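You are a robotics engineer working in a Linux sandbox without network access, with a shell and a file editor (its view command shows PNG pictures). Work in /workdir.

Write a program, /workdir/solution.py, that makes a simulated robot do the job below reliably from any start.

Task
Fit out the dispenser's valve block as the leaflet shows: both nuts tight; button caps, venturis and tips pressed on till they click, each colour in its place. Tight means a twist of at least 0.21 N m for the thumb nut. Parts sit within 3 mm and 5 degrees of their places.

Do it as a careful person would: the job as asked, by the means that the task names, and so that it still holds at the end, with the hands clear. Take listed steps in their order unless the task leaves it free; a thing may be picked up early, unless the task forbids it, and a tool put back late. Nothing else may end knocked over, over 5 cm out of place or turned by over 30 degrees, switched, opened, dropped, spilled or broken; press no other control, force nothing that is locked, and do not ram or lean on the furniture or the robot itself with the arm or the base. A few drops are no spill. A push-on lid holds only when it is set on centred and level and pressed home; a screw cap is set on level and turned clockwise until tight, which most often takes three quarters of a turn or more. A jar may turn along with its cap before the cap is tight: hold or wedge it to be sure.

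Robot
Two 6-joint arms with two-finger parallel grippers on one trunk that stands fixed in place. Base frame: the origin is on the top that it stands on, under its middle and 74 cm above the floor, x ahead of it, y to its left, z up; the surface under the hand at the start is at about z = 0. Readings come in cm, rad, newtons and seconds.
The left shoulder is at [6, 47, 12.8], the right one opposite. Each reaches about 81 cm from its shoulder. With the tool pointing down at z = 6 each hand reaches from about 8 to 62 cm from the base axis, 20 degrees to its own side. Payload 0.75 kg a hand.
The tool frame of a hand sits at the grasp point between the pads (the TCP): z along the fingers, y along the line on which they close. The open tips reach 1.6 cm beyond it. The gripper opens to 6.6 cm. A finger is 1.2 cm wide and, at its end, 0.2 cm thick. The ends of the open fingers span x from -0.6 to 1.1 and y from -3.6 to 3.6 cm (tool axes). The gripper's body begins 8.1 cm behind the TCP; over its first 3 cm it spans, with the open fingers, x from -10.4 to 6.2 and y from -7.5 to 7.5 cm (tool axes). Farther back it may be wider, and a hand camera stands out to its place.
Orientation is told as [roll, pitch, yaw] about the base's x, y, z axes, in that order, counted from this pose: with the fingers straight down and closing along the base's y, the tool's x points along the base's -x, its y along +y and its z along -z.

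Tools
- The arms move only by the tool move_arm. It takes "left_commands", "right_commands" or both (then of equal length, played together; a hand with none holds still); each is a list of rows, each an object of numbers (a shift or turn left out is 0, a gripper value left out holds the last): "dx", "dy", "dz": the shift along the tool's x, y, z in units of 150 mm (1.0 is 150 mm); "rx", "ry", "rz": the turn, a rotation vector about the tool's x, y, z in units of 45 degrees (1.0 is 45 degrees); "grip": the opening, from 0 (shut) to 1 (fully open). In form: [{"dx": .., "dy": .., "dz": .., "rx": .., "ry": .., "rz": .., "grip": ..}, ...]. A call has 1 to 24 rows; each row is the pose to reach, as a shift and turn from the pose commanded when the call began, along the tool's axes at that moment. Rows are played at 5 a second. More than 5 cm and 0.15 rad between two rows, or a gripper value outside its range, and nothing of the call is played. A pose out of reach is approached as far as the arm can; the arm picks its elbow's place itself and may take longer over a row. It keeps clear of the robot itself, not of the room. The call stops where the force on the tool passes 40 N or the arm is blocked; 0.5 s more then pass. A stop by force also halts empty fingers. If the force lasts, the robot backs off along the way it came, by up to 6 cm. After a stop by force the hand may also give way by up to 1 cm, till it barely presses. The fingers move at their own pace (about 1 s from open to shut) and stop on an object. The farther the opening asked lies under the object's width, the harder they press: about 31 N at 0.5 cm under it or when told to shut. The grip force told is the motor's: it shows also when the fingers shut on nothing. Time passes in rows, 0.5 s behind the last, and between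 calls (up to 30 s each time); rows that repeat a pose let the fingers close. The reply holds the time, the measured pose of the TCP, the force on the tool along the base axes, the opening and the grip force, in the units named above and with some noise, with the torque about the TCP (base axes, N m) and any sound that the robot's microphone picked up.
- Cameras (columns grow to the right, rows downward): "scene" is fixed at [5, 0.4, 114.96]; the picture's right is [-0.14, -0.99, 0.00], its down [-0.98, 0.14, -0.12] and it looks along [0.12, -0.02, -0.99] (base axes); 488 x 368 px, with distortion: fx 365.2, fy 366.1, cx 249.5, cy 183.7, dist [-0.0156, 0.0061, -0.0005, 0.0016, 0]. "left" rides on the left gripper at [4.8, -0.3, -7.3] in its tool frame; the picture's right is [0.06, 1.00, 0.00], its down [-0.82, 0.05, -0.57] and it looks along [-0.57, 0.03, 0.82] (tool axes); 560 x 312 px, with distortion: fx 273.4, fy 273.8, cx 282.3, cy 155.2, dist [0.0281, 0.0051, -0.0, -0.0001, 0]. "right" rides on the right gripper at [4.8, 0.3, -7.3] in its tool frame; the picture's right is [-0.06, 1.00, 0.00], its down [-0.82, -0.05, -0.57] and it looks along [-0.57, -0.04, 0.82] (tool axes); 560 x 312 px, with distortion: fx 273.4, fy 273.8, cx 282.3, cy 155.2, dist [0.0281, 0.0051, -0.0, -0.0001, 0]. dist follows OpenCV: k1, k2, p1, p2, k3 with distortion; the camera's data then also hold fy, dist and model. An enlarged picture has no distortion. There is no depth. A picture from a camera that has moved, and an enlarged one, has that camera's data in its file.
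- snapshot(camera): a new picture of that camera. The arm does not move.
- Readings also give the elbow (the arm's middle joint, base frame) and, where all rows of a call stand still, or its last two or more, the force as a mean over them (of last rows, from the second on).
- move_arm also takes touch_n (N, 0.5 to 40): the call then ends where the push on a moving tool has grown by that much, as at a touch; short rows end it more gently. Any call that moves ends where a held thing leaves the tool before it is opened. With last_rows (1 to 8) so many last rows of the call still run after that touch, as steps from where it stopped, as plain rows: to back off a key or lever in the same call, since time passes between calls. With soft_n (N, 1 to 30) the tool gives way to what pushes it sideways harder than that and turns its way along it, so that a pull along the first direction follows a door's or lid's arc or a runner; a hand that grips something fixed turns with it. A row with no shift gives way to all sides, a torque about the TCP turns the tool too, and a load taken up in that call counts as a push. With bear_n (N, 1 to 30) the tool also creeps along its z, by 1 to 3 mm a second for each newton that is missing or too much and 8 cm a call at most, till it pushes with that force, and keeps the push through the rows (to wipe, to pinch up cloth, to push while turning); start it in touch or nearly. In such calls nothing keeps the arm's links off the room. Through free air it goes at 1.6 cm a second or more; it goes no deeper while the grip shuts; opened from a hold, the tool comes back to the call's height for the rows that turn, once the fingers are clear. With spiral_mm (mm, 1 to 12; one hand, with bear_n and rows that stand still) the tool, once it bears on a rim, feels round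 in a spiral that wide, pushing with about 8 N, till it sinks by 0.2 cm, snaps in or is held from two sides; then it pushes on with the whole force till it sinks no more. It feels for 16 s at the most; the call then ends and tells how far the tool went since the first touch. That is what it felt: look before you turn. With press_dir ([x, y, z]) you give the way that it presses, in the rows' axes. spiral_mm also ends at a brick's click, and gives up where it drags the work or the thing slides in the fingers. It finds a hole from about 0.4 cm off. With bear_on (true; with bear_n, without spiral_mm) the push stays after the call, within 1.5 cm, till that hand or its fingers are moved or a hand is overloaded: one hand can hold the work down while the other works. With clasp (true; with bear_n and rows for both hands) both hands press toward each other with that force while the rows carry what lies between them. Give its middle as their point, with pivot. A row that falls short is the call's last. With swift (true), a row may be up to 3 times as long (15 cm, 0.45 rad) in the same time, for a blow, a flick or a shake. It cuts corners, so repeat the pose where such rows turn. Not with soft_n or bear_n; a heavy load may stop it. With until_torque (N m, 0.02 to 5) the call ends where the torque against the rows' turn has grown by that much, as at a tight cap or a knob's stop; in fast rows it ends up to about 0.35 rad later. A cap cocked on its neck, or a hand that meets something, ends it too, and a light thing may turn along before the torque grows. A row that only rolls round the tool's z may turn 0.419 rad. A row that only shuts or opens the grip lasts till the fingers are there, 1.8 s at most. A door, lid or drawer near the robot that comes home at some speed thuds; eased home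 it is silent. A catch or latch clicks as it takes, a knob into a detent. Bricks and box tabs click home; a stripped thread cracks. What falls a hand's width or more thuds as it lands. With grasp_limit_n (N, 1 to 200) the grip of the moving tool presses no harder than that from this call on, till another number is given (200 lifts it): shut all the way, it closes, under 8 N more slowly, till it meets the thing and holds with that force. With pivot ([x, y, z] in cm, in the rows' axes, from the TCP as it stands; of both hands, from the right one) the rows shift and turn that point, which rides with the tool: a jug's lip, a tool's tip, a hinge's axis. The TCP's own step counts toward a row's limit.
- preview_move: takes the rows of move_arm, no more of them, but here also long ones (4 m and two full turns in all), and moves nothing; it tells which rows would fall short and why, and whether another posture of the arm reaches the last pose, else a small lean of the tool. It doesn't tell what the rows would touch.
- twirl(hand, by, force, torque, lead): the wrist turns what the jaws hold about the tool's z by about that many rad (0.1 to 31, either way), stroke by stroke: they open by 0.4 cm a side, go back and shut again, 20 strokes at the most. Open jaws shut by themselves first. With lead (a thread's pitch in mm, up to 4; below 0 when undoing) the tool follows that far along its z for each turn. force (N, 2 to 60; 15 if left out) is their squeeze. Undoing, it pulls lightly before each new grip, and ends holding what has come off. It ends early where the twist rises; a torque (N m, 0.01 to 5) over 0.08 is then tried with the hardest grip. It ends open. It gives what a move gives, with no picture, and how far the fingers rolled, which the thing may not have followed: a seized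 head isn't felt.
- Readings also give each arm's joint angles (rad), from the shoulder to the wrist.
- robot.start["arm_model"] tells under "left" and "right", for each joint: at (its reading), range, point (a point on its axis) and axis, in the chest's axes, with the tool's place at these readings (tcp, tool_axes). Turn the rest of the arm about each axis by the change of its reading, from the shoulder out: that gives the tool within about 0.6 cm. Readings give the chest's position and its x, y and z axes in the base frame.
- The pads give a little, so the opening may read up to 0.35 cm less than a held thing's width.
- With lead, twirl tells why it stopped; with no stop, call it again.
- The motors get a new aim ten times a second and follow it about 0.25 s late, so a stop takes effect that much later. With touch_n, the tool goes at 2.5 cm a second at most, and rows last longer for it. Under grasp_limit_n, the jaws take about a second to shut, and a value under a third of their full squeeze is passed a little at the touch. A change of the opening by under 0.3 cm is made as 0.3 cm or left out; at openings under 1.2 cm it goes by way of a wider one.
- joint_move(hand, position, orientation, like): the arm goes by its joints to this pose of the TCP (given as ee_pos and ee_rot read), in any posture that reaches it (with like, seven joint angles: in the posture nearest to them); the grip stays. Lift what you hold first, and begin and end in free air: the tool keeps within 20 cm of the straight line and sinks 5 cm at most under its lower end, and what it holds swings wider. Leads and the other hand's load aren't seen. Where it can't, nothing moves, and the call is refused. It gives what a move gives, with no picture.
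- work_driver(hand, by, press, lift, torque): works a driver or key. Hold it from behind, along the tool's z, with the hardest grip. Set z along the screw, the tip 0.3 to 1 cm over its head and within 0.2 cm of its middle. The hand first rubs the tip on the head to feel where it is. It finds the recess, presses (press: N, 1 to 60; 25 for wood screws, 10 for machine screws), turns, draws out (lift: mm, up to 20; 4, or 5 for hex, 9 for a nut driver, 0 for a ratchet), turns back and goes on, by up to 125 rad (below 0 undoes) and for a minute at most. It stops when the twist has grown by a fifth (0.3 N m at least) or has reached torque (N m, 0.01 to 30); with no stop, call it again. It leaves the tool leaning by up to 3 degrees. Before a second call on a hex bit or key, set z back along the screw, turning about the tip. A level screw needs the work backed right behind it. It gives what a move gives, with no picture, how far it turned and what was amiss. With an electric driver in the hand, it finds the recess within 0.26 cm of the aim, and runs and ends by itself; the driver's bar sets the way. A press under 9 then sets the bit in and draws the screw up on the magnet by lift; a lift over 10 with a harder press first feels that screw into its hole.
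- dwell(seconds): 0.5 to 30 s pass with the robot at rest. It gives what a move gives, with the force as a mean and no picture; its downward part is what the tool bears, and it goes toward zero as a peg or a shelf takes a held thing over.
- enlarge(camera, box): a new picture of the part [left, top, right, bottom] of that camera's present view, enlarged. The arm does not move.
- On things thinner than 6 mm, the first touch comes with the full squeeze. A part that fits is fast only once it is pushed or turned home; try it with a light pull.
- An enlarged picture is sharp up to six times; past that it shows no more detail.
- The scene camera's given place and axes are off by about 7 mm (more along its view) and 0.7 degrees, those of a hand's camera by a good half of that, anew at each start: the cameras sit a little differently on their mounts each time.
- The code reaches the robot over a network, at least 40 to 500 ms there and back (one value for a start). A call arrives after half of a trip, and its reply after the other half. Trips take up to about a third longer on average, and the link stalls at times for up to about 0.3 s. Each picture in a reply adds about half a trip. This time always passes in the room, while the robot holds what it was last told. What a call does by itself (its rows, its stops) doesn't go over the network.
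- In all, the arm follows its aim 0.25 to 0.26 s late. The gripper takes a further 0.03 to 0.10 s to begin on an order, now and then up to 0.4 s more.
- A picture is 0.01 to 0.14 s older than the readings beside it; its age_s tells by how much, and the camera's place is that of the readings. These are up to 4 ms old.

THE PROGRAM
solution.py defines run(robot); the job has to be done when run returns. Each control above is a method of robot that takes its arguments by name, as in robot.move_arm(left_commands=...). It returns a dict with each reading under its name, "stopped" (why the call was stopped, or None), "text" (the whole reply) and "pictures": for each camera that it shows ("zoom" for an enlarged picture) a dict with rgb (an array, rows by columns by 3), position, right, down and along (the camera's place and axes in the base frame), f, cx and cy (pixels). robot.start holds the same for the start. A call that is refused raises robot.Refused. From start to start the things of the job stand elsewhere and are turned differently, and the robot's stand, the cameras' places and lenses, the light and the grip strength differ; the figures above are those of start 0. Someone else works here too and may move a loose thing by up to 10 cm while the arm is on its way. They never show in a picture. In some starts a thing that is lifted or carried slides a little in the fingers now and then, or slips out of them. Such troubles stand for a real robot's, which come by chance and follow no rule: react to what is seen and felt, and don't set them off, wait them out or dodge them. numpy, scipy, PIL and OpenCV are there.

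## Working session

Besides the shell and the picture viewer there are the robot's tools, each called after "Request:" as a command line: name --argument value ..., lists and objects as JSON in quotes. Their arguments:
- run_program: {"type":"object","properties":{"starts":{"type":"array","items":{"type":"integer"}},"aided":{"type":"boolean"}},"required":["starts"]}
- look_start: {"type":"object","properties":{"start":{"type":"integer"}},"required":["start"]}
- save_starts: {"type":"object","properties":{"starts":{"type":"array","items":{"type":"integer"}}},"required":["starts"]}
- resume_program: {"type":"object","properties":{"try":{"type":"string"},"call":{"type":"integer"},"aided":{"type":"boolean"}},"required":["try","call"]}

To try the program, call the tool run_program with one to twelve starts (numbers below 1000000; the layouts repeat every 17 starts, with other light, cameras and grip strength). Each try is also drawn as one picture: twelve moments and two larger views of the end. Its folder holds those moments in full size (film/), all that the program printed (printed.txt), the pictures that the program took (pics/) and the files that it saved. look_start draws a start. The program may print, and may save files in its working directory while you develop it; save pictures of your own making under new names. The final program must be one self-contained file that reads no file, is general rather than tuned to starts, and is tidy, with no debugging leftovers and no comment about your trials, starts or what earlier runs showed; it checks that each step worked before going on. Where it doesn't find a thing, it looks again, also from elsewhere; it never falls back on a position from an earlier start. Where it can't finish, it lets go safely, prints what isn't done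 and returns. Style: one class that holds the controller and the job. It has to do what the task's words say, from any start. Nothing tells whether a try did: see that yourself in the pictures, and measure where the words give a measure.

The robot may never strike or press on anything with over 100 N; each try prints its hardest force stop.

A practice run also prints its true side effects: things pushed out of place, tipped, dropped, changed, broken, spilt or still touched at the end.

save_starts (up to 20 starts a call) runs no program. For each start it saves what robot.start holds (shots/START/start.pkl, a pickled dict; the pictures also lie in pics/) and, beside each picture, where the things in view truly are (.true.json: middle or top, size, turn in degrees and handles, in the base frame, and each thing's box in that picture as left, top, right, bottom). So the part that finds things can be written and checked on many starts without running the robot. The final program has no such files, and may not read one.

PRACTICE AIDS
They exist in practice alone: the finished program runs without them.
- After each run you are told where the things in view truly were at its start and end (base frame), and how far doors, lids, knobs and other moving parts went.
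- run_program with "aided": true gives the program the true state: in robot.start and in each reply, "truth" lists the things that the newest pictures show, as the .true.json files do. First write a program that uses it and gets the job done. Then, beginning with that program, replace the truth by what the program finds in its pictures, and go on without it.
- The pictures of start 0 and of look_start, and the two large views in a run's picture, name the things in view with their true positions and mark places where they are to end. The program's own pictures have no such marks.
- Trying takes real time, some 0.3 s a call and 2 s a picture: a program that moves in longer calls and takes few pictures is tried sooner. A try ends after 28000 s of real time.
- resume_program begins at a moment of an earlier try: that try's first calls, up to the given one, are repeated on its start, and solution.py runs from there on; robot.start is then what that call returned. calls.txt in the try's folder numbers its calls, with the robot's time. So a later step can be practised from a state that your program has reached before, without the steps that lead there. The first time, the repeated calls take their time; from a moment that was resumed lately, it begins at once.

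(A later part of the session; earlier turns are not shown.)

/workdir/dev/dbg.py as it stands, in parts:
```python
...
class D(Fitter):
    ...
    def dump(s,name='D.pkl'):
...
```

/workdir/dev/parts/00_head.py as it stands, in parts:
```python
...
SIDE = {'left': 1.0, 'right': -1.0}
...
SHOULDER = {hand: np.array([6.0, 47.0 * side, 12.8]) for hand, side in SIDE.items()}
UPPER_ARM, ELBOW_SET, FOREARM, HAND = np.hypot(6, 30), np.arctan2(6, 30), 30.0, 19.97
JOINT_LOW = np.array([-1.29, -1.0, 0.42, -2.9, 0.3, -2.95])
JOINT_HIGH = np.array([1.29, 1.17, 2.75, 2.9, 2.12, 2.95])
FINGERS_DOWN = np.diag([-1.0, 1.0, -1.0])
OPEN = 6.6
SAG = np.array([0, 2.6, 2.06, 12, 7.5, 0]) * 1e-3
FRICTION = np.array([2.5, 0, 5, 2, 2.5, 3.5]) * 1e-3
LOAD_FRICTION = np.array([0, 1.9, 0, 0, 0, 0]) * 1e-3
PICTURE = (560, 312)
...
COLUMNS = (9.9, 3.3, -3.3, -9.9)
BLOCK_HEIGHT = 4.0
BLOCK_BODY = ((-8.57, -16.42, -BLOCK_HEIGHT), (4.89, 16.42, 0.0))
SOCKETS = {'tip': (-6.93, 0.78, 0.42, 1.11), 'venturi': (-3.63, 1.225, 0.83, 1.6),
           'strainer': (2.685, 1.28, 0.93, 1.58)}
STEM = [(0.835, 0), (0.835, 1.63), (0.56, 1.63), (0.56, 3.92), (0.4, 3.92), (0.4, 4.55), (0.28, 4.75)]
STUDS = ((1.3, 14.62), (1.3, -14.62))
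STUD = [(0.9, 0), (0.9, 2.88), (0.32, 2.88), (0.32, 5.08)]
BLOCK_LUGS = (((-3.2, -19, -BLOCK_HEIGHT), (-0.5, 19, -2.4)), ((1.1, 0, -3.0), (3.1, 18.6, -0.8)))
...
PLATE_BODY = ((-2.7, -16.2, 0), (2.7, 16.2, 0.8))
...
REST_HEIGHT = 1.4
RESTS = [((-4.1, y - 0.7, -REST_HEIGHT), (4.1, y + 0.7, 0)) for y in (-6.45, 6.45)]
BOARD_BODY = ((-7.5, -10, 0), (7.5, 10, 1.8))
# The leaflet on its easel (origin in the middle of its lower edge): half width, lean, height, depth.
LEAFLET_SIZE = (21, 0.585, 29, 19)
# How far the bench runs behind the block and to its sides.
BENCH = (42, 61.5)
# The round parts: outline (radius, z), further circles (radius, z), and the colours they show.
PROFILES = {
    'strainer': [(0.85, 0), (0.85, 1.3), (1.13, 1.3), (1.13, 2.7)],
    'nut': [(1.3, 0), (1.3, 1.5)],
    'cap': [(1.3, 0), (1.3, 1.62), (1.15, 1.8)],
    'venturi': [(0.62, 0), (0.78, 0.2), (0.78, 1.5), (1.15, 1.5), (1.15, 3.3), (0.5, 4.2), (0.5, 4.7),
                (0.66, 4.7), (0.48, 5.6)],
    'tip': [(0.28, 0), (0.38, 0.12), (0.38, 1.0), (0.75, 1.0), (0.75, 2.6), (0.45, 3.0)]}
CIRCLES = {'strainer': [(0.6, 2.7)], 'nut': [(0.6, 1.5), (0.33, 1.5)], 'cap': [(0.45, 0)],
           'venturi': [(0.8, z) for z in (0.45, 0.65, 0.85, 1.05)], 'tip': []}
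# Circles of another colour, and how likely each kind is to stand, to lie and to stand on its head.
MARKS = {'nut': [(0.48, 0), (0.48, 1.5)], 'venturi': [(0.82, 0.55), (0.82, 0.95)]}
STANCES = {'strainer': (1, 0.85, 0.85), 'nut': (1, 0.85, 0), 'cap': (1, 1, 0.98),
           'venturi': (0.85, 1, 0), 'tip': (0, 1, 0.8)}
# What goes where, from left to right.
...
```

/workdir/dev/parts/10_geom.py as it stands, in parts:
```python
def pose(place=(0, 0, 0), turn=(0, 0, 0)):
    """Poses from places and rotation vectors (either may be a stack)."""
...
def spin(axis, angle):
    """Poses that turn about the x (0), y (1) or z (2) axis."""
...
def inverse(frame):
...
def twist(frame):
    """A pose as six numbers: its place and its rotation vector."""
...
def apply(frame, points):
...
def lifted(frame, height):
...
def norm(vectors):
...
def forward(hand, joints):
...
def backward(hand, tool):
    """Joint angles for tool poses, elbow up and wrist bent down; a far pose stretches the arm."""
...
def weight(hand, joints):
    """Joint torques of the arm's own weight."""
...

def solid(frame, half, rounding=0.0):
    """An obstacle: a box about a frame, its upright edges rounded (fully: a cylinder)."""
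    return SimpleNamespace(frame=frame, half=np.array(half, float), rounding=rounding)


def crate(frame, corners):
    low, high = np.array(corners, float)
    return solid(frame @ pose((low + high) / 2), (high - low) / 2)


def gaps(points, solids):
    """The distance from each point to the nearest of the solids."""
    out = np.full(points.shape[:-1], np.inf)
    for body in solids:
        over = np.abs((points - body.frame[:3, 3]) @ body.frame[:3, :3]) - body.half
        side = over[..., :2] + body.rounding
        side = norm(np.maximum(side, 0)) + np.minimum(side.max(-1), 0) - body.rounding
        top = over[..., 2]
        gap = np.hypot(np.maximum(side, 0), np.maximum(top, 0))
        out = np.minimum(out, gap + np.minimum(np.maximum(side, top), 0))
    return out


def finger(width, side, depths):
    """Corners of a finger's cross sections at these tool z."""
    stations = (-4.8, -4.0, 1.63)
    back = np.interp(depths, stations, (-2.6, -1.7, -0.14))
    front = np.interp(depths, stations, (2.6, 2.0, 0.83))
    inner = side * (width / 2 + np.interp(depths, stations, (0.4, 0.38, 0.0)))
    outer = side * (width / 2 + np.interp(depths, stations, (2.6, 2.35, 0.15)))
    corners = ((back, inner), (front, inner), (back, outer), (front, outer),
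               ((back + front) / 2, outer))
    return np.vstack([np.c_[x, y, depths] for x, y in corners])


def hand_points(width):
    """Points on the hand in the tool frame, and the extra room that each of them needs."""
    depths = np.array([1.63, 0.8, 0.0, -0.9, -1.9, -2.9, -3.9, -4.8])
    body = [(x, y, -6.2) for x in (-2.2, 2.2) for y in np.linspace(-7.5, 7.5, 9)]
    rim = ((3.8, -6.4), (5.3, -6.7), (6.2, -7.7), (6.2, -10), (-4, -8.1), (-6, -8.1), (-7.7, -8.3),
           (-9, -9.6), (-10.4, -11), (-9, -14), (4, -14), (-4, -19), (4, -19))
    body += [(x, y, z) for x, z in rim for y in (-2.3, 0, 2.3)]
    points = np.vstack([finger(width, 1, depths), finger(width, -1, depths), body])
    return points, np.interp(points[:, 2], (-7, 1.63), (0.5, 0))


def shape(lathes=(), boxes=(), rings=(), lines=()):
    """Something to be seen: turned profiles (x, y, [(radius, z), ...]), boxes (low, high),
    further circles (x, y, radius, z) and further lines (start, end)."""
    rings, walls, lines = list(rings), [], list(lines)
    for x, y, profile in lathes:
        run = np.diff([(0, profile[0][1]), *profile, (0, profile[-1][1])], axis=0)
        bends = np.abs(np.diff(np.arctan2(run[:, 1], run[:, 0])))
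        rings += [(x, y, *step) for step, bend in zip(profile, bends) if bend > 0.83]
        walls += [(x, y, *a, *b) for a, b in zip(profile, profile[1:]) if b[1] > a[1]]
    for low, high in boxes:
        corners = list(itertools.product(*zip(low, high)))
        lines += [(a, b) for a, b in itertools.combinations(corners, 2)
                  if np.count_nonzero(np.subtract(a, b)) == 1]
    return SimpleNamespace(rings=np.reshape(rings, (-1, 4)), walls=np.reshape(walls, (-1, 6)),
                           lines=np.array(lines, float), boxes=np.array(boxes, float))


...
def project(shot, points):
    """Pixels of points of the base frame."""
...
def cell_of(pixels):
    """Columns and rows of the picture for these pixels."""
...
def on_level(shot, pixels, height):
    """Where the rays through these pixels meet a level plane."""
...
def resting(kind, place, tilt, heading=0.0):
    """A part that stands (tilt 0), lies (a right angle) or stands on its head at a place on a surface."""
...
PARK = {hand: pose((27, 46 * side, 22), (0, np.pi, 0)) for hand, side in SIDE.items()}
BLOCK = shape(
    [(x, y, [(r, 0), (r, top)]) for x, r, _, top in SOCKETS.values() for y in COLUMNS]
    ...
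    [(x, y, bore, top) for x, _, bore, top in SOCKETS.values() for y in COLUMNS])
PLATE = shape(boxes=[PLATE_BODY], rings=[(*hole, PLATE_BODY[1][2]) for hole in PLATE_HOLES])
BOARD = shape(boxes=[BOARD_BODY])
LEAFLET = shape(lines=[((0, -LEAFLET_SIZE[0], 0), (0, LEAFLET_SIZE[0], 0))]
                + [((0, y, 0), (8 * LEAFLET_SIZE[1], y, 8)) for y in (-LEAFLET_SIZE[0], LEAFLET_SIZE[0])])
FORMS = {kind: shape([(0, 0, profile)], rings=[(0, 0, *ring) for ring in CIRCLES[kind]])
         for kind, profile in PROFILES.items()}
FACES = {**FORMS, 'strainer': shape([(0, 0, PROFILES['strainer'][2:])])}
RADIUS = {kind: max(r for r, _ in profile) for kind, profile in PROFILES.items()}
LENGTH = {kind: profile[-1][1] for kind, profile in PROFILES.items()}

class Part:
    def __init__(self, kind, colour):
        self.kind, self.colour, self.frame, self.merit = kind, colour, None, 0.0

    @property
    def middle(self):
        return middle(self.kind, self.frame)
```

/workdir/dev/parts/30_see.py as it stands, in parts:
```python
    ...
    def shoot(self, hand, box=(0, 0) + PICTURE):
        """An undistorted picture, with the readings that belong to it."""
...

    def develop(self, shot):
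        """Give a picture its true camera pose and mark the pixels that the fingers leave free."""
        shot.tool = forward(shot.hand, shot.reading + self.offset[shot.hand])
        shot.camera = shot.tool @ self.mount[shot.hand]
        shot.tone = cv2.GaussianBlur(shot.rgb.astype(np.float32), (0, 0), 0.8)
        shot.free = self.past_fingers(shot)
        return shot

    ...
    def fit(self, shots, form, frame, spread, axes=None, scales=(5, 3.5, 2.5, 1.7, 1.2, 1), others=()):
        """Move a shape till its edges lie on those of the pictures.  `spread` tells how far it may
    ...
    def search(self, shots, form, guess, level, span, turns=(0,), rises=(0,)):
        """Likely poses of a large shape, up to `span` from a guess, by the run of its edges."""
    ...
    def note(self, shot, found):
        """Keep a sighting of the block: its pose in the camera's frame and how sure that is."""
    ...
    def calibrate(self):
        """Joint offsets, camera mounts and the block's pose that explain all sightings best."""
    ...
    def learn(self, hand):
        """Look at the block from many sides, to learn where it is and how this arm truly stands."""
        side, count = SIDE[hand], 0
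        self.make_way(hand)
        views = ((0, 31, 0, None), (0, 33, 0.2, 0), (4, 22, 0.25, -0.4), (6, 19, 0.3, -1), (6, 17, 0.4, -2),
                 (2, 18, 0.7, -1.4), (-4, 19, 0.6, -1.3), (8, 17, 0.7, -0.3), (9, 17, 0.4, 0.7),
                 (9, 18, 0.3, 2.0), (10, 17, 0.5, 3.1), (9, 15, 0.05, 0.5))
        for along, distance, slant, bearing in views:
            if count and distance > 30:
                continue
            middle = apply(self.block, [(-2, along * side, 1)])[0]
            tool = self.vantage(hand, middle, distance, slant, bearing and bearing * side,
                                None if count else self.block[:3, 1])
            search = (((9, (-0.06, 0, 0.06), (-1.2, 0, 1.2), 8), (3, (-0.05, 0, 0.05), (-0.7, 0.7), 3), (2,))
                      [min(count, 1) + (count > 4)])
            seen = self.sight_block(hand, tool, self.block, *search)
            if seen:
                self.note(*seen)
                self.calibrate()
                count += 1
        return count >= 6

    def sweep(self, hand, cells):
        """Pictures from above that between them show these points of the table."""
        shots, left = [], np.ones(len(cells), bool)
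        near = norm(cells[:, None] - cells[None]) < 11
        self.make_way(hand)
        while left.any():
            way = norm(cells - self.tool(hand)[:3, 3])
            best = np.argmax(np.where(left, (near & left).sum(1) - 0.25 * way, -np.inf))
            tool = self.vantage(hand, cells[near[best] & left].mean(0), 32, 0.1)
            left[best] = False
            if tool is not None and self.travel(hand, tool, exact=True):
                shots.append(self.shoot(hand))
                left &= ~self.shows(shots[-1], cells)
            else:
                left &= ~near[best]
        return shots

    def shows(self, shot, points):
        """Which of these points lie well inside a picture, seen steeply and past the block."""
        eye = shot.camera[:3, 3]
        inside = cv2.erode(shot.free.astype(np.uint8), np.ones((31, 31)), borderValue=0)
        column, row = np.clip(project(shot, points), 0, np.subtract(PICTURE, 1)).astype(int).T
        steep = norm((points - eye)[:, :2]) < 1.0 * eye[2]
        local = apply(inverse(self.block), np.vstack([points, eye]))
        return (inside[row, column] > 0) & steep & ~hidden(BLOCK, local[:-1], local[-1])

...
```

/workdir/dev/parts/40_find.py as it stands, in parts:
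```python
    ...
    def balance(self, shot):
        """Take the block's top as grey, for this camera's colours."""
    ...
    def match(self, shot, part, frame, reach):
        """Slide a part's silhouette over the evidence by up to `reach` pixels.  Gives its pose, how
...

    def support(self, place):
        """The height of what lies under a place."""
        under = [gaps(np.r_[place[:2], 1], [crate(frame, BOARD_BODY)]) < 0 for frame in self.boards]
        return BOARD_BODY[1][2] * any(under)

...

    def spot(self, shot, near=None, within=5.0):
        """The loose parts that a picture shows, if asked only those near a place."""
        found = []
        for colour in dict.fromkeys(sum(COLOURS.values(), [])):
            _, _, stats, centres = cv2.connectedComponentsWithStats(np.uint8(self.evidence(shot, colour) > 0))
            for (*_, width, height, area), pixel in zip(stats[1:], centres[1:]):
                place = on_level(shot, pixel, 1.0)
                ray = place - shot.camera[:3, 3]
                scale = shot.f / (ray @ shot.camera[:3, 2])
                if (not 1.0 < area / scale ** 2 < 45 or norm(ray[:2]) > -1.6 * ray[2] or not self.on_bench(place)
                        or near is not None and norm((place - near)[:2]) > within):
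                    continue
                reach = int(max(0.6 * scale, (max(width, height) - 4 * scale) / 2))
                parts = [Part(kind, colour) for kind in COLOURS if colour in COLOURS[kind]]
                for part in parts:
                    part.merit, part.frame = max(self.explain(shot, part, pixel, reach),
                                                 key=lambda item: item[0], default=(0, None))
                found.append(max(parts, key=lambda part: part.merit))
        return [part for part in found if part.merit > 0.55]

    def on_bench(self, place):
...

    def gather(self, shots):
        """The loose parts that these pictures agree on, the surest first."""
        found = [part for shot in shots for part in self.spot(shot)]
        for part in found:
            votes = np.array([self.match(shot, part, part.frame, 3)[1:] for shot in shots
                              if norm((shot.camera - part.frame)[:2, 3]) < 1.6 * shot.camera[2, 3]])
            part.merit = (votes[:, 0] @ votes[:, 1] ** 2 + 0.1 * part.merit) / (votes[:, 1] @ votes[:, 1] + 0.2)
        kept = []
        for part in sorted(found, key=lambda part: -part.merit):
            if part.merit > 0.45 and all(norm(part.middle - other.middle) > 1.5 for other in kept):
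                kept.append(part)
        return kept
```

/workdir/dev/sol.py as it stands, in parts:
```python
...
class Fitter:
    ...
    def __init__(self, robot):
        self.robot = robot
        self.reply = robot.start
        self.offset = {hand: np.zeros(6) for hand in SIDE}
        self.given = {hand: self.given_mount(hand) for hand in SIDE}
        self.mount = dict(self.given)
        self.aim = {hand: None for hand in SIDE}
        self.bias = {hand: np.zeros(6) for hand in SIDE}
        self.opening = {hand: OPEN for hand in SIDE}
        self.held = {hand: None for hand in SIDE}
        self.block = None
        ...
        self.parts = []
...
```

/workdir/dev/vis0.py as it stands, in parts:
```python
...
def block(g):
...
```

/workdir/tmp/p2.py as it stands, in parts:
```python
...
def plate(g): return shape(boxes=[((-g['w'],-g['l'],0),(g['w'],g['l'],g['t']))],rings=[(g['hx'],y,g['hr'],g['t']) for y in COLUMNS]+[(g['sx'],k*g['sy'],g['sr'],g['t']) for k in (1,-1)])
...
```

```bash
cd /workdir
python - <<'E'
p='dev/parts/00_head.py'; s=open(p).read()
a=s.index("PROFILES = {"); b=s.index("# Circles of another")
s=s[:a]+'''PROFILES = {
    'strainer': [(0.76, 0), (0.9, 0.18), (0.9, 1.5), (1.15, 1.5), (1.15, 2.7)],
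    'nut': [(1.3, 0), (1.3, 1.5)],
    'cap': [(1.3, 0), (1.3, 1.52), (1.15, 1.75)],
    'venturi': [(0.64, 0), (0.79, 0.18), (0.79, 1.5), (1.14, 1.5), (1.14, 3.5), (0.58, 4.38), (0.58, 4.8),
                (0.71, 4.8), (0.53, 5.6)],
    'tip': [(0.28, 0), (0.4, 0.14), (0.4, 1.0), (0.75, 1.0), (0.75, 2.6), (0.44, 3.0)]}
CIRCLES = {'strainer': [(0.635, 2.7)], 'nut': [(0.6, 1.5), (0.33, 1.5)], 'cap': [(0.41, 0)],
           'venturi': [(0.8, z) for z in (0.44, 0.62, 0.89, 1.07)], 'tip': []}
# Where a part is held: the z on its axis, and the tool's z at which that point lies.
HOLDS = {'strainer': (2.15, 1.15), 'nut': (0.75, 1.05), 'cap': (0.88, 1.0), 'venturi': (2.5, 0.95),
         'tip': (1.8, 1.25)}
'''+s[b:]
s=s.replace("'cap': (1, 1, 0.98)","'cap': (1, 0.94, 0.98)")
s=s.replace("OPEN = 6.6\n","OPEN = 6.6\nPAD_X = 0.33\n")
s=s.replace("LEAFLET_SIZE = (21, 0.585, 29, 19)","LEAFLET_WIDTH, LEAFLET_LEAN = 21, 0.53\nEASEL = ((-0.2, -21.4, 0), (16.5, 21.4, 34))")
s=s.replace("# The leaflet on its easel (origin in the middle of its lower edge): half width, lean, height, depth.","# The leaflet (origin in the middle of its lower edge), and the leaning box that holds its easel.")
open(p,'w').write(s)

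p='dev/parts/10_geom.py'; s=open(p).read()
a=s.index("def solid("); b=s.index("def finger(")
s=s[:a]+'''def solid(frame, half, rounding=0.0):
    """An obstacle: a box about a frame, its upright edges rounded (fully: a cylinder)."""
    return SimpleNamespace(frame=frame, half=np.array(half, float), rounding=rounding,
                           extent=np.abs(frame[:3, :3]) @ half)


def crate(frame, corners):
    low, high = np.array(corners, float)
    return solid(frame @ pose((low + high) / 2), (high - low) / 2)


def drums(frame, profile):
    """Cylinders that enclose a turned profile."""
    walls = []
    for (r0, z0), (r1, z1) in zip(profile, profile[1:]):
        if walls and z1 > z0 and abs(walls[-1][0] - max(r0, r1)) < 0.17:
            walls[-1] = max(walls[-1][0], r0, r1), walls[-1][1], z1
        elif z1 > z0:
            walls.append((max(r0, r1), z0, z1))
    return [solid(frame @ pose((0, 0, (z0 + z1) / 2)), (r, r, (z1 - z0) / 2), r) for r, z0, z1 in walls]


def gaps(points, solids, most=3.0):
    """The distance from each point to the nearest of the solids, up to `most`."""
    flat = np.ascontiguousarray(np.reshape(points, (-1, 3)).T)
    out, low, high = np.full(flat.shape[1], most), flat.min(1, initial=np.inf), flat.max(1, initial=-np.inf)
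    for body in solids:
        centre, extent = body.frame[:3, 3], body.extent + most
        if (centre + extent < low).any() or (centre - extent > high).any():
            continue
        near = np.flatnonzero(flat[2] < centre[2] + extent[2])
        for k in (1, 0):
            near = near[np.abs(flat[k, near] - centre[k]) < extent[k]]
        x, y, top = np.abs(body.frame[:3, :3].T @ (flat[:, near] - centre[:, None])) - body.half[:, None]
        x, y = x + body.rounding, y + body.rounding
        side = np.hypot(np.maximum(x, 0), np.maximum(y, 0)) + np.minimum(np.maximum(x, y), 0) - body.rounding
        gap = np.hypot(np.maximum(side, 0), np.maximum(top, 0)) + np.minimum(np.maximum(side, top), 0)
        out[near] = np.minimum(out[near], gap)
    return out.reshape(np.shape(points)[:-1])


'''+s[b:]
a=s.index("def finger("); b=s.index("def shape(")
s=s[:a]+'''def finger(width, side, depths):
    """Points round a finger's cross sections at these tool z."""
    stations, points = (-4.8, -4.0, 1.63), []
    for z in depths:
        back, front, inner, outer = (np.interp(z, stations, row) for row in (
            (-2.6, -1.7, -0.14), (2.6, 2.0, 0.83), (0.4, 0.38, 0.0), (2.6, 2.35, 0.15)))
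        across = np.linspace(back, front, 3 + int((front - back) / 1.6))
        points += [(x, side * (width / 2 + y), z) for x in across for y in (inner, outer)]
        points += [(x, side * (width / 2 + (inner + outer) / 2), z) for x in (back, front) if outer > 1]
    return np.array(points)


def hand_points(width):
    """Points on the hand in the tool frame, and the extra room that each of them needs."""
    depths = np.linspace(1.63, -4.8, 10)
    body = [(x, y, -6.2) for x in (-2.2, 0, 2.2) for y in np.linspace(-7.5, 7.5, 11)]
    rim = ((3.8, -6.4), (5.3, -6.7), (6.2, -7.7), (6.2, -10), (-4, -8.1), (-5.2, -8.1), (-6.4, -8.1),
           (-7.7, -8.3), (-9, -9.6), (-10.4, -11), (-9, -14), (4, -14), (-4, -19), (4, -19), (0, -24))
    body += [(x, y, z) for x, z in rim for y in (-2.3, 0, 2.3)]
    points = np.vstack([finger(width, 1, depths), finger(width, -1, depths), body])
    return points, np.interp(points[:, 2], (-7, -2, 1.63), (0.5, 0.1, 0))


'''+s[b:]
a=s.index("LEAFLET = shape"); b=s.index("FORMS = {")
s=s[:a]+'''LEAFLET = shape(lines=[((0, -LEAFLET_WIDTH, 0), (0, LEAFLET_WIDTH, 0))]
                + [((0, y, 0), (8 * np.tan(LEAFLET_LEAN), y, 8)) for y in (-LEAFLET_WIDTH, LEAFLET_WIDTH)])
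ROBOT = [solid(pose(), (5.5, 5.5, 60), 5.5)] + [
    solid(pose((*place[:2], 0)), (r, r, top), r) for place in SHOULDER.values() for r, top in ((10.6, 1.2), (7, 12))]
'''+s[b:]
s=s.replace("PROFILES['strainer'][2:]","PROFILES['strainer'][3:]")
a=s.index("class Part:")
s=s[:a]+'''def grips(kind):
    """Tool poses in a part's frame: across its axis at every angle, and end to end."""
    height, depth = HOLDS[kind]
    angles = np.radians(np.arange(-180, 180, 7.5))
    places = np.outer(height + 0.15 * np.cos(angles), (0, 0, 1))
    pads = pose((-PAD_X, 0, -depth))
    across = pose(places) @ spin(1, np.pi + angles) @ pads
    along = pose((0, 0, LENGTH[kind] / 2)) @ spin(0, np.array([1, -1]) * np.pi / 2) @ pads
    return np.concatenate([across, along]), np.r_[np.full(len(across), 2 * RADIUS[kind]), [LENGTH[kind]] * 2]


class Part:
    """A round part, as far as it is known."""

    def __init__(self, kind, colour):
        self.kind, self.colour, self.frame, self.merit, self.loose = kind, colour, None, 0.0, True

    @property
    def middle(self):
        return middle(self.kind, self.frame)

    @property
    def lying(self):
        return abs(self.frame[2, 2]) < 0.7

    def solids(self):
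        return drums(self.frame, PROFILES[self.kind])

    def points(self):
        """Points on it, in its own frame."""
        return np.array([(r * np.cos(angle), r * np.sin(angle), z) for r, z in PROFILES[self.kind]
                         for angle in np.arange(8) * np.pi / 4])


'''
open(p,'w').write(s)
E
cat > dev/parts/20_motion.py <<'E'
class Fitter:
    """The controller and the job."""

    def __init__(self, robot):
        self.robot = robot
        self.reply = robot.start
        self.offset = {hand: np.zeros(6) for hand in SIDE}
        self.given = {hand: self.given_mount(hand) for hand in SIDE}
        self.mount = dict(self.given)
        self.aim = {hand: None for hand in SIDE}
        self.bias = {hand: np.zeros(6) for hand in SIDE}
        self.held = {hand: None for hand in SIDE}
        self.sightings, self.greys = [], {hand: [] for hand in SIDE}
        self.block = self.plate = self.rests = self.leaflet = None
        self.boards, self.parts = [], []

    # ---------------------------------------------------------------- readings

    def call(self, name, **arguments):
        self.reply = {**self.reply, **getattr(self.robot, name)(**arguments)}
        return self.reply

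    def read_pose(self, hand):
        frame = pose(self.reply[hand + '_ee_pos'])
        turn = Rotation.from_euler('xyz', self.reply[hand + '_ee_rot'])
        frame[:3, :3] = turn.as_matrix() @ FINGERS_DOWN
        return frame

    def given_mount(self, hand):
        picture = self.reply['pictures'][hand]
        axes = np.transpose([picture[axis] for axis in ('right', 'down', 'along')])
        camera = pose(picture['position'], Rotation.from_matrix(axes).as_rotvec())
        return inverse(self.read_pose(hand)) @ camera

    def joints(self, hand):
        """The true joint angles."""
        return backward(hand, self.read_pose(hand)) + self.offset[hand]

    def tool(self, hand):
        """The true pose of the tool."""
        return forward(hand, self.joints(hand))

    def width(self, hand):
        return self.reply[hand + '_width']

    # ---------------------------------------------------------------- room to move

    def scenery(self):
        """What stands on the bench, other than the boards and the loose parts."""
        out = list(ROBOT)
        if self.block is not None:
            out += [crate(self.block, corners) for corners in (BLOCK_BODY, *BLOCK_LUGS)]
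            for x, y, profile in BLOCK_POSTS:
                out += drums(self.block @ pose((x, y, 0)), profile)
        if self.leaflet is not None:
            out += [crate(self.leaflet @ spin(1, LEAFLET_LEAN), EASEL)]
        if self.rests is not None:
            out += [crate(self.rests, corners) for corners in RESTS]
        if self.plate is not None and self.plate.frame is not None:
            out += self.plate.solids()
        return out + [body for part in self.parts if not part.loose for body in part.solids()]

    def obstacles(self, without=None):
        """Everything that a hand may not touch; until the bench is known, a wide berth."""
        out = self.scenery() + [crate(frame, BOARD_BODY) for frame in self.boards]
        out += [body for part in self.parts if part.loose and part is not without for body in part.solids()]
        if self.block is not None:
            wall = BENCH[0] if self.leaflet is not None else 26
            out += [crate(self.block, ((wall, -90, -5), (wall + 30, 90, 90)))]
        if not self.parts:
            out += [crate(pose(), ((-10, -70, 0), (70, 70, 6)))]
        return out

    @staticmethod
    def room(tools, width, solids, load=np.zeros((0, 3)), most=3.0):
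        """For each tool pose, the least gap between the hand with its load and anything else."""
        points, extra = hand_points(width)
        points, extra = apply(tools, np.vstack([points, load])), np.r_[extra, np.zeros(len(load))]
        return np.minimum((np.minimum(gaps(points, solids, most + 0.5), points[..., 2]) - extra).min(-1), most)

    def strain(self, hand, tools):
        """How awkward each tool pose is for the arm: infinite where it can't be taken."""
        joints = backward(hand, tools)
        spare = np.minimum(joints - JOINT_LOW, JOINT_HIGH - joints)
        cost = 4 * (np.maximum(0.25 - spare, 0) ** 2).sum(-1)
        near = np.minimum.reduce([norm((tools @ pose(at))[..., :2, 3] - SHOULDER[hand][:2]) - least
                                  for at, least in (((0, 0, 0), 11), ((-9, 0, -11), 15), ((5, 0, -8), 15),
                                                    ((0, 0, -20), 20))])
        return np.where((spare.min(-1) > 0) & (near > 0), cost + 0.05 * np.maximum(3 - near, 0) ** 2, np.inf)

    # ---------------------------------------------------------------- moving

    def anchor(self, hand):
        """Command the arm to where it is, so that its commanded pose is known."""
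        joints = self.joints(hand) - self.offset[hand]
        joints = joints - SAG * weight(hand, joints)
        aim = forward(hand, joints)
        turn = Rotation.from_matrix(aim[:3, :3] @ FINGERS_DOWN).as_euler('xyz')
        self.call('joint_move', hand=hand, position=aim[:3, 3].tolist(), orientation=turn.tolist(),
                  like=np.insert(joints, 2, 0).tolist())
        self.aim[hand] = aim

    def play(self, hand, commands, opening=None, **options):
        """Send joint commands as rows; False if the arm was stopped."""
        aims = forward(hand, commands)
        for first in range(0, len(aims), 24):
            batch = aims[first:first + 24]
            steps = twist(inverse(self.aim[hand]) @ batch) / ([15] * 3 + [np.pi / 4] * 3)
            rows = [dict(zip(('dx', 'dy', 'dz', 'rx', 'ry', 'rz'), step)) for step in steps.tolist()]
            if opening is not None:
                rows[0]['grip'] = min(opening / OPEN, 1.0)
            self.call('move_arm', **{hand + '_commands': rows}, **options)
            self.aim[hand] = batch[-1]
            if self.reply['stopped'] or 'short' in self.reply['text']:
                self.aim[hand] = None
                return False
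        return True

    def grip(self, hand, opening):
        self.call('move_arm', **{hand + '_commands': [{'grip': min(opening / OPEN, 1.0)}]})

    def follow(self, hand, path, exact=True, opening=None):
        """Run through true joint angles, one set a row, leading the joints by their sag and
        friction; at the end the lead for the friction is taken back, so that they don't creep."""
        if self.aim[hand] is None:
            self.anchor(hand)
        path = np.array(path)
        load = weight(hand, path)
        rest = path - self.offset[hand] - SAG * load + self.bias[hand]
        way = np.diff(path, axis=0, prepend=[self.joints(hand)])
        for k in range(1, len(way)):
            way[k] = np.where(np.abs(way[k]) < 5e-4, way[k] + way[k - 1], way[k])
        lead = rest + np.clip(way / 1e-3, -1, 1) * (FRICTION + LOAD_FRICTION * np.abs(load))
        return self.play(hand, np.vstack([lead] + [lead[-1]] * 2 * exact + [rest[-1]]), opening)

    def timed(self, hand, corners, pace=1.0):
        """Rows along straight lines between joint angles, easing in and out."""
        fine = np.vstack([np.linspace(a, b, 25)[:-1] for a, b in zip(corners, corners[1:])]
                         + [corners[-1]])
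        tools = forward(hand, fine)
        steps = twist(inverse(tools[:-1]) @ tools[1:])
        need = np.maximum(norm(steps[:, :3]) / 3.4, norm(steps[:, 3:]) / 0.115) / pace
        done = np.r_[0, np.cumsum(need + 1e-9)]
        count = int(np.ceil(done[-1] + 1))
        speed = np.minimum(np.minimum(np.arange(count), np.arange(count)[::-1]) + 0.5, 1)
        marks = np.cumsum(speed) / speed.sum() * done[-1]
        return np.stack([np.interp(marks, done, column) for column in fine.T], 1)

    def glide(self, hand, tool, pace=0.3, exact=True):
        """Go straight to a tool pose near by."""
        now = self.tool(hand)
        step = twist(inverse(now) @ tool) * np.linspace(0, 1, 5)[:, None]
        return self.follow(hand, self.timed(hand, backward(hand, now @ pose(step[:, :3], step[:, 3:])), pace), exact)

    def raised(self, hand, joints, height):
        """The same tool pose, lifted till its lowest point is that high, as far as the arm can."""
        tool = forward(hand, joints)
        lowest = apply(tool, np.vstack([self.carried(hand), hand_points(OPEN)[0]]))[:, 2].min()
        tool = lifted(tool, max(height - lowest, 0))
        for _ in range(30):
            out = backward(hand, tool)
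            if out[2] > min(joints[2], 0.6) - 1e-6:
                break
            inward = (SHOULDER[hand] - tool[:3, 3] + HAND * tool[:3, 2]) * (1, 1, 0)
            tool = pose(0.3 * inward / norm(inward)) @ tool
        return np.clip(out, np.minimum(JOINT_LOW, joints), np.maximum(JOINT_HIGH, joints))

    def carried(self, hand):
        """Points on what the hand holds, in the tool frame."""
        part = self.held[hand]
        return np.zeros((0, 3)) if part is None else apply(part.in_hand, part.points())

    def route(self, hand, goal, width):
        """The lowest of a few ways up, across and down that keeps clear of everything."""
        start, solids, best = self.joints(hand), self.obstacles(), (-np.inf, None)
        load = self.carried(hand)
        for height in (0, 5, 8, 11, 13, 16, 20, 25):
            corners = [start, self.raised(hand, start, height), self.raised(hand, goal, height), goal]
            room = [self.room(forward(hand, np.linspace(a, b, count)), width, solids, load)
                    for a, b, count in zip(corners, corners[1:], (6, 50, 6))]
            close = norm(corners[1] - corners[2]) < 0.15
            wanted = min(room[0][0], room[2][-1], 2.0) - 0.1 if close else 2.0
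            spare = min(room[1].min() - wanted, room[0].min() - min(room[0][0], 2.0) + 0.3,
                        room[2].min() - min(room[2][-1], 2.0) + 0.3)
            if spare > best[0]:
                best = spare, corners
            if spare >= 0:
                break
        return best[1]

    def travel(self, hand, tool, exact=False, opening=None):
        """Go to a tool pose through free air."""
        if self.aim[hand] is None:
            self.anchor(hand)
        corners = self.route(hand, backward(hand, tool), max(self.width(hand), opening or 0))
        return self.follow(hand, self.timed(hand, corners), exact, opening)

    def vantage(self, hand, point, distance, slant=0.0, bearing=None, lengthwise=None):
        """A tool pose from which the camera sees the point between the fingertips, looking down
        at about that slant; if asked, along a bearing, or with a direction upright in the picture."""
        lean, heading, roll = (grid.ravel() for grid in np.meshgrid(
            np.radians(np.arange(0, 51, 10)), np.radians(np.arange(0, 360, 30)),
            np.radians(np.arange(0, 360, 15))))
        tools = spin(2, heading) @ spin(1, np.pi + lean) @ spin(2, roll)
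        rays = (tools @ self.mount[hand])[:, :3, :3] @ (0, -0.1, 0.995)
        tools[:, :3, 3] = point - distance * rays - (tools @ self.mount[hand])[:, :3, 3]
        cost = (self.strain(hand, tools) + 6 * (np.arccos(-rays[:, 2].clip(-1, 1)) - slant) ** 2
                + 0.1 * norm(backward(hand, tools) - self.joints(hand)))
        if bearing is not None:
            cost += 3 * norm(rays[:, :2] - np.sin(slant) * np.array([np.cos(bearing), np.sin(bearing)]))
        if lengthwise is not None:
            cost += 8 * (tools[:, :3, 1] @ lengthwise) ** 2
        order, solids = np.argsort(cost)[:np.isfinite(cost).sum()], self.obstacles()
        for first in range(0, len(order), 100):
            batch = tools[order[first:first + 100]]
            clear = self.room(batch, OPEN, solids, self.carried(hand)) > 2.2
            if clear.any():
                return batch[clear][0]
        return None

E
python - <<'E'
p='/workdir/dev/parts/10_geom.py'; s=open(p).read()
a=s.index("BLOCK = shape("); b=s.index("PLATE = shape")
s=s[:a]+'''BLOCK_POSTS = ([(x, y, [(r, 0), (r, top)]) for x, r, _, top in SOCKETS.values() for y in COLUMNS]
               + [(0, y, STEM) for y in COLUMNS] + [(x, y, STUD) for x, y in STUDS])
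BLOCK = shape(BLOCK_POSTS, [BLOCK_BODY],
              [(x, y, bore, top) for x, _, bore, top in SOCKETS.values() for y in COLUMNS])
'''+s[b:]
s+='''class Plate:
    """The retaining plate."""
    kind = 'plate'

    def __init__(self, frame):
        self.frame = frame

    def solids(self):
        return [crate(self.frame, PLATE_BODY)]

    @staticmethod
    def points():
        (x0, y0, z0), (x1, y1, _) = PLATE_BODY
        return np.array([(x, y, z0) for x in np.linspace(x0, x1, 4) for y in np.linspace(y0, y1, 25)])


'''
open(p,'w').write(s)

p='/workdir/dev/parts/30_see.py'; s=open(p).read()
s=s.replace('''    def develop(self, shot):''','''    def zoom(self, hand, point, times=2.0):
        """An enlarged picture round a point."""
        camera = SimpleNamespace(camera=self.tool(hand) @ self.mount[hand], **self.lens[hand])
        half = np.array(PICTURE) / 2 / times
        centre = np.clip(project(camera, [point])[0], half, PICTURE - half)
        return self.shoot(hand, np.r_[centre - half, centre + half])

    def develop(self, shot):''')
s=s.replace("""                self.note(*seen)
""","""                self.note(*seen)
                self.balance(seen[0])
""").replace("""                self.balance(seen[0])
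                self.calibrate()
""","""                self.calibrate()
                self.balance(self.develop(seen[0]))
""")
s=s.replace("if tool is not None and self.travel(hand, tool, exact=True):","if tool is not None and self.travel(hand, tool, True, OPEN):")
s=s.replace("column, row = np.clip(project(shot, points), 0, np.subtract(PICTURE, 1)).astype(int).T","column, row = cell_of(project(shot, points))")
open(p,'w').write(s)
p='/workdir/dev/parts/20_motion.py'; s=open(p).read()
s=s.replace('''        self.mount = dict(self.given)
''','''        self.mount = dict(self.given)
        self.lens = {hand: {'f': picture['f'], 'centre': (picture['cx'], picture['cy'])}
                     for hand, picture in robot.start['pictures'].items()}
''')
open(p,'w').write(s)

p='/workdir/dev/parts/40_find.py'; s=open(p).read()
a=s.index("    def support("); b=s.index("    def spot(")
s=s[:a]+'''    def levels(self, place, doubt=0.7):
        """The heights of what may lie under a place."""
        gap = gaps(np.r_[place[:2], -0.5], [crate(frame, np.multiply(BOARD_BODY, (1, 1, 0)) + [[0, 0, -9], [0, 0, 9]])
                                            for frame in self.boards])
        return [0.0] * bool(gap > -doubt) + [BOARD_BODY[1][2]] * bool(gap < doubt)

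    def explain(self, shot, part, pixel, reach):
        """The resting poses in which a part might explain a blob, each with its merit."""
        found = []
        for level in (0.0, BOARD_BODY[1][2]):
            place = on_level(shot, pixel, level + 1) - (0, 0, 1)
            if level in self.levels(place, 1.2):
                for tilt, likelihood in zip((0, np.pi / 2, np.pi), STANCES[part.kind]):
                    for heading in np.arange(24 if tilt == np.pi / 2 else likelihood > 0) * np.pi / 12:
                        frame = resting(part.kind, place, tilt, heading)
                        frame, agreement, shown = self.match(shot, part, frame, reach)
                        found.append((agreement * likelihood * shown ** 0.3, frame))
        return found

'''+s[b:]
a=s.index("    def gather(")
s=s[:a]+'''    def gather(self, shots):
        """The loose parts that these pictures agree on, the surest first."""
        found = [part for shot in shots for part in self.spot(shot)]
        for part in found:
            votes = np.array([self.match(shot, part, part.frame, 3)[1:] for shot in shots
                              if norm((shot.camera - part.frame)[:2, 3]) < 1.6 * shot.camera[2, 3]] + [(0, 0)])
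            part.merit = (votes[:, 0] @ votes[:, 1] ** 2 + 0.1 * part.merit) / (votes[:, 1] @ votes[:, 1] + 0.2)
            part.merit *= STANCES[part.kind][1 - round(part.frame[2, 2])]
        kept = []
        for part in sorted(found, key=lambda part: -part.merit):
            others = [body for other in kept for body in other.solids()]
            if part.merit > 0.45 and gaps(part.middle, others) > 0.6 * RADIUS[part.kind]:
                kept.append(part)
        return kept

    def find_large(self, shots, form, place, level):
        """The pose of a board, the plate or the leaflet, looked for round a place beside the block."""
        guess = self.block @ pose(np.subtract(place, (0, 0, BLOCK_HEIGHT)))
        shots = [shot for shot in shots if self.shows(shot, apply(guess, np.outer((-12, 0, 12), (0, 1, 0)))).any()]
        guesses = self.search(shots, form, guess, level, 12, np.arange(-0.4, 0.41, 0.04))[:4] if shots else []
        fits = [self.fit(shots, form, frame, (2, 2, 0.05, 0.003, 0.003, 0.1), scales=(5, 3.5, 2.5, 2))
                for frame in guesses]
        best = max(fits, key=lambda found: found.score, default=None)
        return best.frame if best and best.score > 0.7 and best.count > 80 else None

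    def table_cells(self, hand):
        """Points all over this arm's half of the bench."""
        cells = np.array([(x, y * SIDE[hand], 1.0) for x in np.arange(0, 67, 3) for y in np.arange(0, 62, 3)])
        easel = crate(self.block, ((24, -20, -5), (60, 20, 0)))
        return cells[(gaps(cells, self.scenery() + [easel]) > 0.5) & [self.on_bench(cell) for cell in cells]]

    def survey(self):
        """Look all over the bench, for the things that stand on it and for the loose parts."""
        shots = [shot for hand in ('left', 'right') for shot in self.sweep(hand, self.table_cells(hand))]
        boards = [self.find_large(shots, BOARD, (5.6, 32.4 * side, 0), BOARD_BODY[1][2]) for side in (1, -1)]
        self.boards = [frame for frame in boards if frame is not None]
        self.leaflet = self.find_large(shots, LEAFLET, (23, 0, 0), 0)
        self.rests = self.find_large(shots, PLATE, (13.5, 0, REST_HEIGHT), REST_HEIGHT + PLATE_BODY[1][2])
        self.plate = Plate(self.rests)
        self.parts = self.gather(shots)

'''
open(p,'w').write(s)
E
cat > dev/parts/50_plan.py <<'E'
    # ---------------------------------------------------------------- planning

    def seat(self, kind, index):
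        """The pose of a part when it is in its place."""
        if kind == 'nut':
            return self.block @ pose((*STUDS[index], STUD[1][1] + PLATE_BODY[1][2]))
        if kind == 'cap':
            return self.block @ pose((0, COLUMNS[index], STEM[3][1]))
        x, _, _, top = SOCKETS[kind]
        return self.block @ pose((x, COLUMNS[index], top - SHANKS[kind]))

    def ease(self, hand, part, frames, holds, spans, solids, slack):
        """For each pose of a part and each grip: the cost and the best tool pose, of all turns about
        the part's axis.  The fingers stand `slack` wider than the part."""
        tools = np.array(frames)[:, None, None] @ spin(2, np.radians(np.arange(0, 360, 15))) @ holds[:, None]
        lean, skew = np.arccos(np.clip(-tools[..., 2, 2], -1, 1)), np.abs(tools[..., 2, 1])
        cost = np.where((lean < 0.93) & (skew < 0.4), lean ** 2 + 4 * skew ** 2, np.inf)
        able = np.isfinite(cost)
        cost[able] += self.strain(hand, tools[able]) + self.strain(hand, lifted(tools[able], 1.5))
        for span in np.unique(spans):
            able = np.isfinite(cost) & (spans == span)[:, None]
            width = min(span + slack, OPEN)
            cost[able] += np.where(self.room(tools[able], width, solids, most=0.2) > 0.06, 0, np.inf)
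            able &= np.isfinite(cost)
            cost[able] += 8 * (0.7 - self.room(lifted(tools[able], 0.6), width, solids, most=0.7)) ** 2
        turning = np.abs(backward(hand, tools[np.isfinite(cost)]) - self.joints(hand))
        cost[np.isfinite(cost)] += 0.05 * turning.max(1, initial=0)
        best = cost.argmin(2)[..., None]
        return np.take_along_axis(cost, best, 2)[..., 0], np.take_along_axis(tools, best[..., None, None], 2)[:, :, 0]

    def free_places(self, solids, towards):
        """A few places on the table with much room round them, on the way to a point."""
        cells = np.array([(x, y, 0.6) for x in np.arange(12, 54, 2) for y in np.arange(-36, 37, 2)])
        merit = gaps(cells, solids, 7.0) - 0.04 * norm(cells - towards)
        places = []
        while len(places) < 5 and merit.max() > 1.5:
            places.append(cells[merit.argmax()] * (1, 1, 0))
            merit[norm(cells - places[-1]) < 10] = 0
        return places

    def plan(self, part, seat):
        """The next move of a part: to its seat, or to a place on the table from which that is easier."""
        holds, spans = grips(part.kind)
        solids = self.obstacles(part)
        fitting = np.where(holds[:, 2, 2] < (-0.999 if part.kind == 'nut' else -0.55), 0, np.inf)
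        start, end = {}, {}
        for hand in SIDE:
            wide, narrow = (self.ease(hand, part, [part.frame], holds, spans, solids, slack) for slack in SLACKS)
            tight = narrow[0][0] + 0.5 < wide[0][0]
            start[hand] = (np.where(tight, narrow[0][0] + 0.5, wide[0][0]) + 0.5 * (np.abs(holds[:, 2, 1]) > 0.5),
                           np.where(tight[:, None, None], narrow[1][0], wide[1][0]), np.where(tight, *SLACKS[::-1]))
            cost, tools = self.ease(hand, part, [seat], holds, spans, solids, SLACKS[1])
            end[hand] = cost[0] + fitting + 0.5 * np.arccos(-holds[:, 2, 2].clip(-1, 1)) ** 2, tools[0]

        def move(hand, k, cost, frame, tool):
            return SimpleNamespace(hand=hand, cost=cost, hold=holds[k], span=spans[k], take=start[hand][1][k],
                                   opening=min(spans[k] + start[hand][2][k], OPEN), goal=frame, put=tool)

        moves = []
        for hand in SIDE:
            cost = start[hand][0] + end[hand][0]
            moves.append(move(hand, cost.argmin(), cost.min(), seat, end[hand][1][cost.argmin()]))
        if min(option.cost for option in moves) > DETOUR + min(end[hand][0].min() for hand in SIDE) + 0.7:
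            ways = [(0, 0)] * (part.kind in ('strainer', 'nut', 'cap'))
            ways += [(np.pi / 2, k * np.pi / 4) for k in range(8)] * (part.kind not in ('strainer', 'nut'))
            frames = [resting(part.kind, place, *way) for way in ways
                      for place in self.free_places(solids, seat[:3, 3])]
            stops = {hand: self.ease(hand, part, frames, holds, spans, solids, SLACKS[0]) for hand in SIDE}
            onward = np.minimum(*[(stops[hand][0] + end[hand][0]).min(1) for hand in SIDE])
            for hand in SIDE:
                cost = DETOUR + start[hand][0] + stops[hand][0] + np.minimum(onward, 30)[:, None]
                place, k = np.unravel_index(cost.argmin(), cost.shape)
                moves.append(move(hand, k, cost.min(), frames[place], stops[hand][1][place, k]))
        best = min(moves, key=lambda option: option.cost)
        return best if np.isfinite(best.cost) else None

E
python - <<'E'
p='/workdir/dev/parts/00_head.py'; s=open(p).read()
s=s.replace("# Circles of another","""SHANKS = {'strainer': 1.5, 'venturi': 1.5, 'tip': 1.0}
# How much wider than a part the fingers open (freely, in a tight place), and the cost of putting it down.
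SLACKS, DETOUR = (1.3, 0.7), 1.5
# Circles of another""")
open(p,'w').write(s)
E
cat dev/parts/90_tail.py; python dev/build.py; cat > tmp/d1.py <<'E'
import sys; sys.path.insert(0,'/workdir/dev')
from tools import *
def get(st):
    s=Fitter.__new__(Fitter); s.__dict__.update(vars(pickle.load(open(f'/workdir/tmp/S{st}.pkl','rb')))); s.greys={h:[] for h in SIDE}; s.boards=[s.out['bl'],s.out['br']]
    s.leaflet=s.out['lf']; s.rests=s.out['pl']; s.plate=Plate(s.rests); s.parts=[]
    for sh in s.shots:
        s.develop(sh)
        if sh.tag=='cal': s.balance(sh)
    return s
if __name__=='__main__':
  for st in map(int,sys.argv[1:]):
    s=get(st); t0=time.time(); F=s.gather([sh for sh in s.shots if sh.tag=='survey'])
    tr={}
    for sh in s.shots:
        if sh.tag=='survey':
            for t in sh.truth: tr[(t['name'],*np.round(t['centre'][:2]))]=t
    tr=[t for t in tr.values() if 'plate' not in t['name']]
    print('start',st,round(time.time()-t0,1),'s',len(F))
    used=set(); out=[]
    for t in sorted(tr,key=lambda t:t['name']):
        m=[k for k,p in enumerate(F) if norm(p.middle[:2]-t['centre'][:2])<2.0]; used|=set(m)
        out.append(t['name'].split()[-1][:3]+str(t['tilt'])+'='+' '.join(f"{F[k].kind[0]}{F[k].colour[:2]}{np.degrees(np.arccos(F[k].frame[2,2])):.0f}:{F[k].merit:.2f}" for k in m)+('' if m else str(t['centre'])))
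    print('  ',' '.join(out))
    print('  extra',' | '.join(f"{p.kind} {p.colour} {np.round(p.middle)} {p.merit:.2f}" for k,p in enumerate(F) if k not in used))
    s.parts=F; s.shots=[]; s.log=[]; pickle.dump(s,open(f'/workdir/tmp/W{st}.pkl','wb'))
E
python tmp/d1.py 0 2 3 6 7 8 11 15
```

```text
def run(robot):
    Fitter(robot).work()
start 0 10.9 s 20
   cap0=cbl0:0.66 cap89=cgr90:0.83 cap0=cre0:0.84 str0=spa0:0.79 str0=spa0:0.72 str0=spa0:0.83 str0=spa0:0.86 tip90=tor90:0.84 tip90=tpu90:0.85 tip90=tte90:0.87 tip90=tpi90:0.90 ven90=vbl90:0.81 ven90=vbl90:0.79 ven90=vbl90:0.86 ven90=vbl90:0.81
  extra cap yellow [ 53. -37.   1.] 0.85 | nut black [ 49. -29.   1.] 0.78 | nut black [ 38. -15.   1.] 0.69 | venturi black [ 74. -29.   1.] 0.67 | venturi black [ 38. -17.   1.] 0.52
start 2 14.6 s 18
   cap0=cbl0:0.85 cap0=cgr0:0.91 cap180=cre0:0.66 str0=spa0:0.79 str0=spa0:0.78 str0=spa0:0.81 str0=spa0:0.72 tip90=tor90:0.85 tip90=tpu90:0.90 tip90=tte90:0.83 tip90=tpi90:0.89 ven90=vbl90:0.83 ven90=vbl90:0.80 ven90=vbl90:0.89 ven90=vbl90:0.88
  extra cap yellow [ 42. -42.   1.] 0.86 | nut black [39. -2.  1.] 0.81 | nut black [37.  5.  1.] 0.68
start 3 11.1 s 17
   cap0=cbl0:0.85 cap0=cgr0:0.92 cap0=cre0:0.85 cap0=cye0:0.85 str0=spa0:0.79 str0=spa0:0.72 str0=[33.6, 13.2, 1.4] str0=spa0:0.75 tip90=tor90:0.79 tip90=tpu90:0.84 tip90=tte90:0.84 tip90=tpi90:0.86 ven90=vbl90:0.82 ven90=vbl90:0.83 ven90=vbl90:0.84 ven90=vbl90:0.80
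  extra nut black [ 34. -40.   3.] 0.61 | nut black [ 33. -30.   3.] 0.61
start 6 12.9 s 19
   cap0=cbl0:0.86 cap0=cgr0:0.88 cap0=cre0:0.84 str0=spa0:0.78 str0=spa0:0.75 str0=spa0:0.85 str0=spa0:0.75 tip90=tor90:0.79 tip90=tpu90:0.85 tip90=tte90:0.84 tip90=tpi90:0.87 ven90=vbl90:0.79 ven90=vbl90:0.76 ven90=vbl90:0.75 ven90=vbl90:0.77
  extra nut black [ 37. -22.   1.] 0.83 | nut black [ 22. -37.   1.] 0.80 | cap yellow [ 32. -27.   3.] 0.76 | nut black [ 61. -63.   1.] 0.51
start 7 12.8 s 22
   cap0=cbl0:0.89 cap90=cgr90:0.83 cap0=cre0:0.93 cre0:0.53 cap0=cye0:0.86 str0=spa0:0.82 str0=spa0:0.83 str0=spa0:0.65 str0=spa0:0.82 tip90=tor90:0.86 tip90=tpu90:0.90 tip90=tte90:0.85 tip90=tpi90:0.83 ven90=vbl90:0.78 ven90=vbl90:0.76 ven90=vbl90:0.82 ven90=vbl90:0.77
  extra nut black [ 39. -44.   1.] 0.81 | strainer pale [ -0. -56.   1.] 0.68 | venturi black [ 69. -59.   1.] 0.63 | nut black [ 26. -19.   1.] 0.62 | venturi black [44. 37.  3.] 0.54
start 8 10.9 s 20
   cap0=cbl90:0.71 cap0=cgr0:0.91 cap0=cre0:0.85 cap0=cye0:0.86 str0=spa0:0.76 str0=spa0:0.78 spa90:0.56 str0=spa0:0.75 str0=spa0:0.81 tip90=tor90:0.80 tip90=tpu90:0.89 tip90=tte90:0.83 tip90=tpi90:0.84 ven90=vbl90:0.80 ven90=vbl90:0.83 ven90=vbl90:0.82 ven90=vbl90:0.84
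  extra nut black [ 21. -52.   1.] 0.81 | nut black [ 39. -48.   1.] 0.80 | venturi black [ -3. -67.   1.] 0.66
start 11 10.6 s 18
   cap0=cbl0:0.88 cap90=cgr90:0.80 cap0=cre0:0.86 cap0=cye0:0.84 str0=spa0:0.80 str0=spa0:0.87 str0=spa0:0.82 str0=spa0:0.82 tip90=tor90:0.87 tip90=tpu90:0.84 tip90=tte90:0.77 tip90=tpi90:0.87 ven90=vbl90:0.76 ven90=vbl90:0.78 ven90=vbl90:0.81 ven90=vbl90:0.85
  extra nut black [ 46. -32.   1.] 0.82 | nut black [ 35. -25.   1.] 0.77
start 15 12.2 s 19
   cap0=cbl0:0.84 cap180=cgr0:0.88 cap0=cre0:0.92 cap0=cye0:0.69 str0=spa0:0.78 str0=spa0:0.79 spa90:0.54 str0=spa0:0.83 str0=spa0:0.79 tip90=tor90:0.84 tip90=tpu90:0.88 tip90=tte90:0.87 tip90=tpi90:0.87 ven90=vbl90:0.71 ven90=vbl90:0.84 ven90=vbl90:0.78 ven90=vbl90:0.72
  extra nut black [ 39. -20.   1.] 0.84 | nut black [ 33. -49.   1.] 0.79
```

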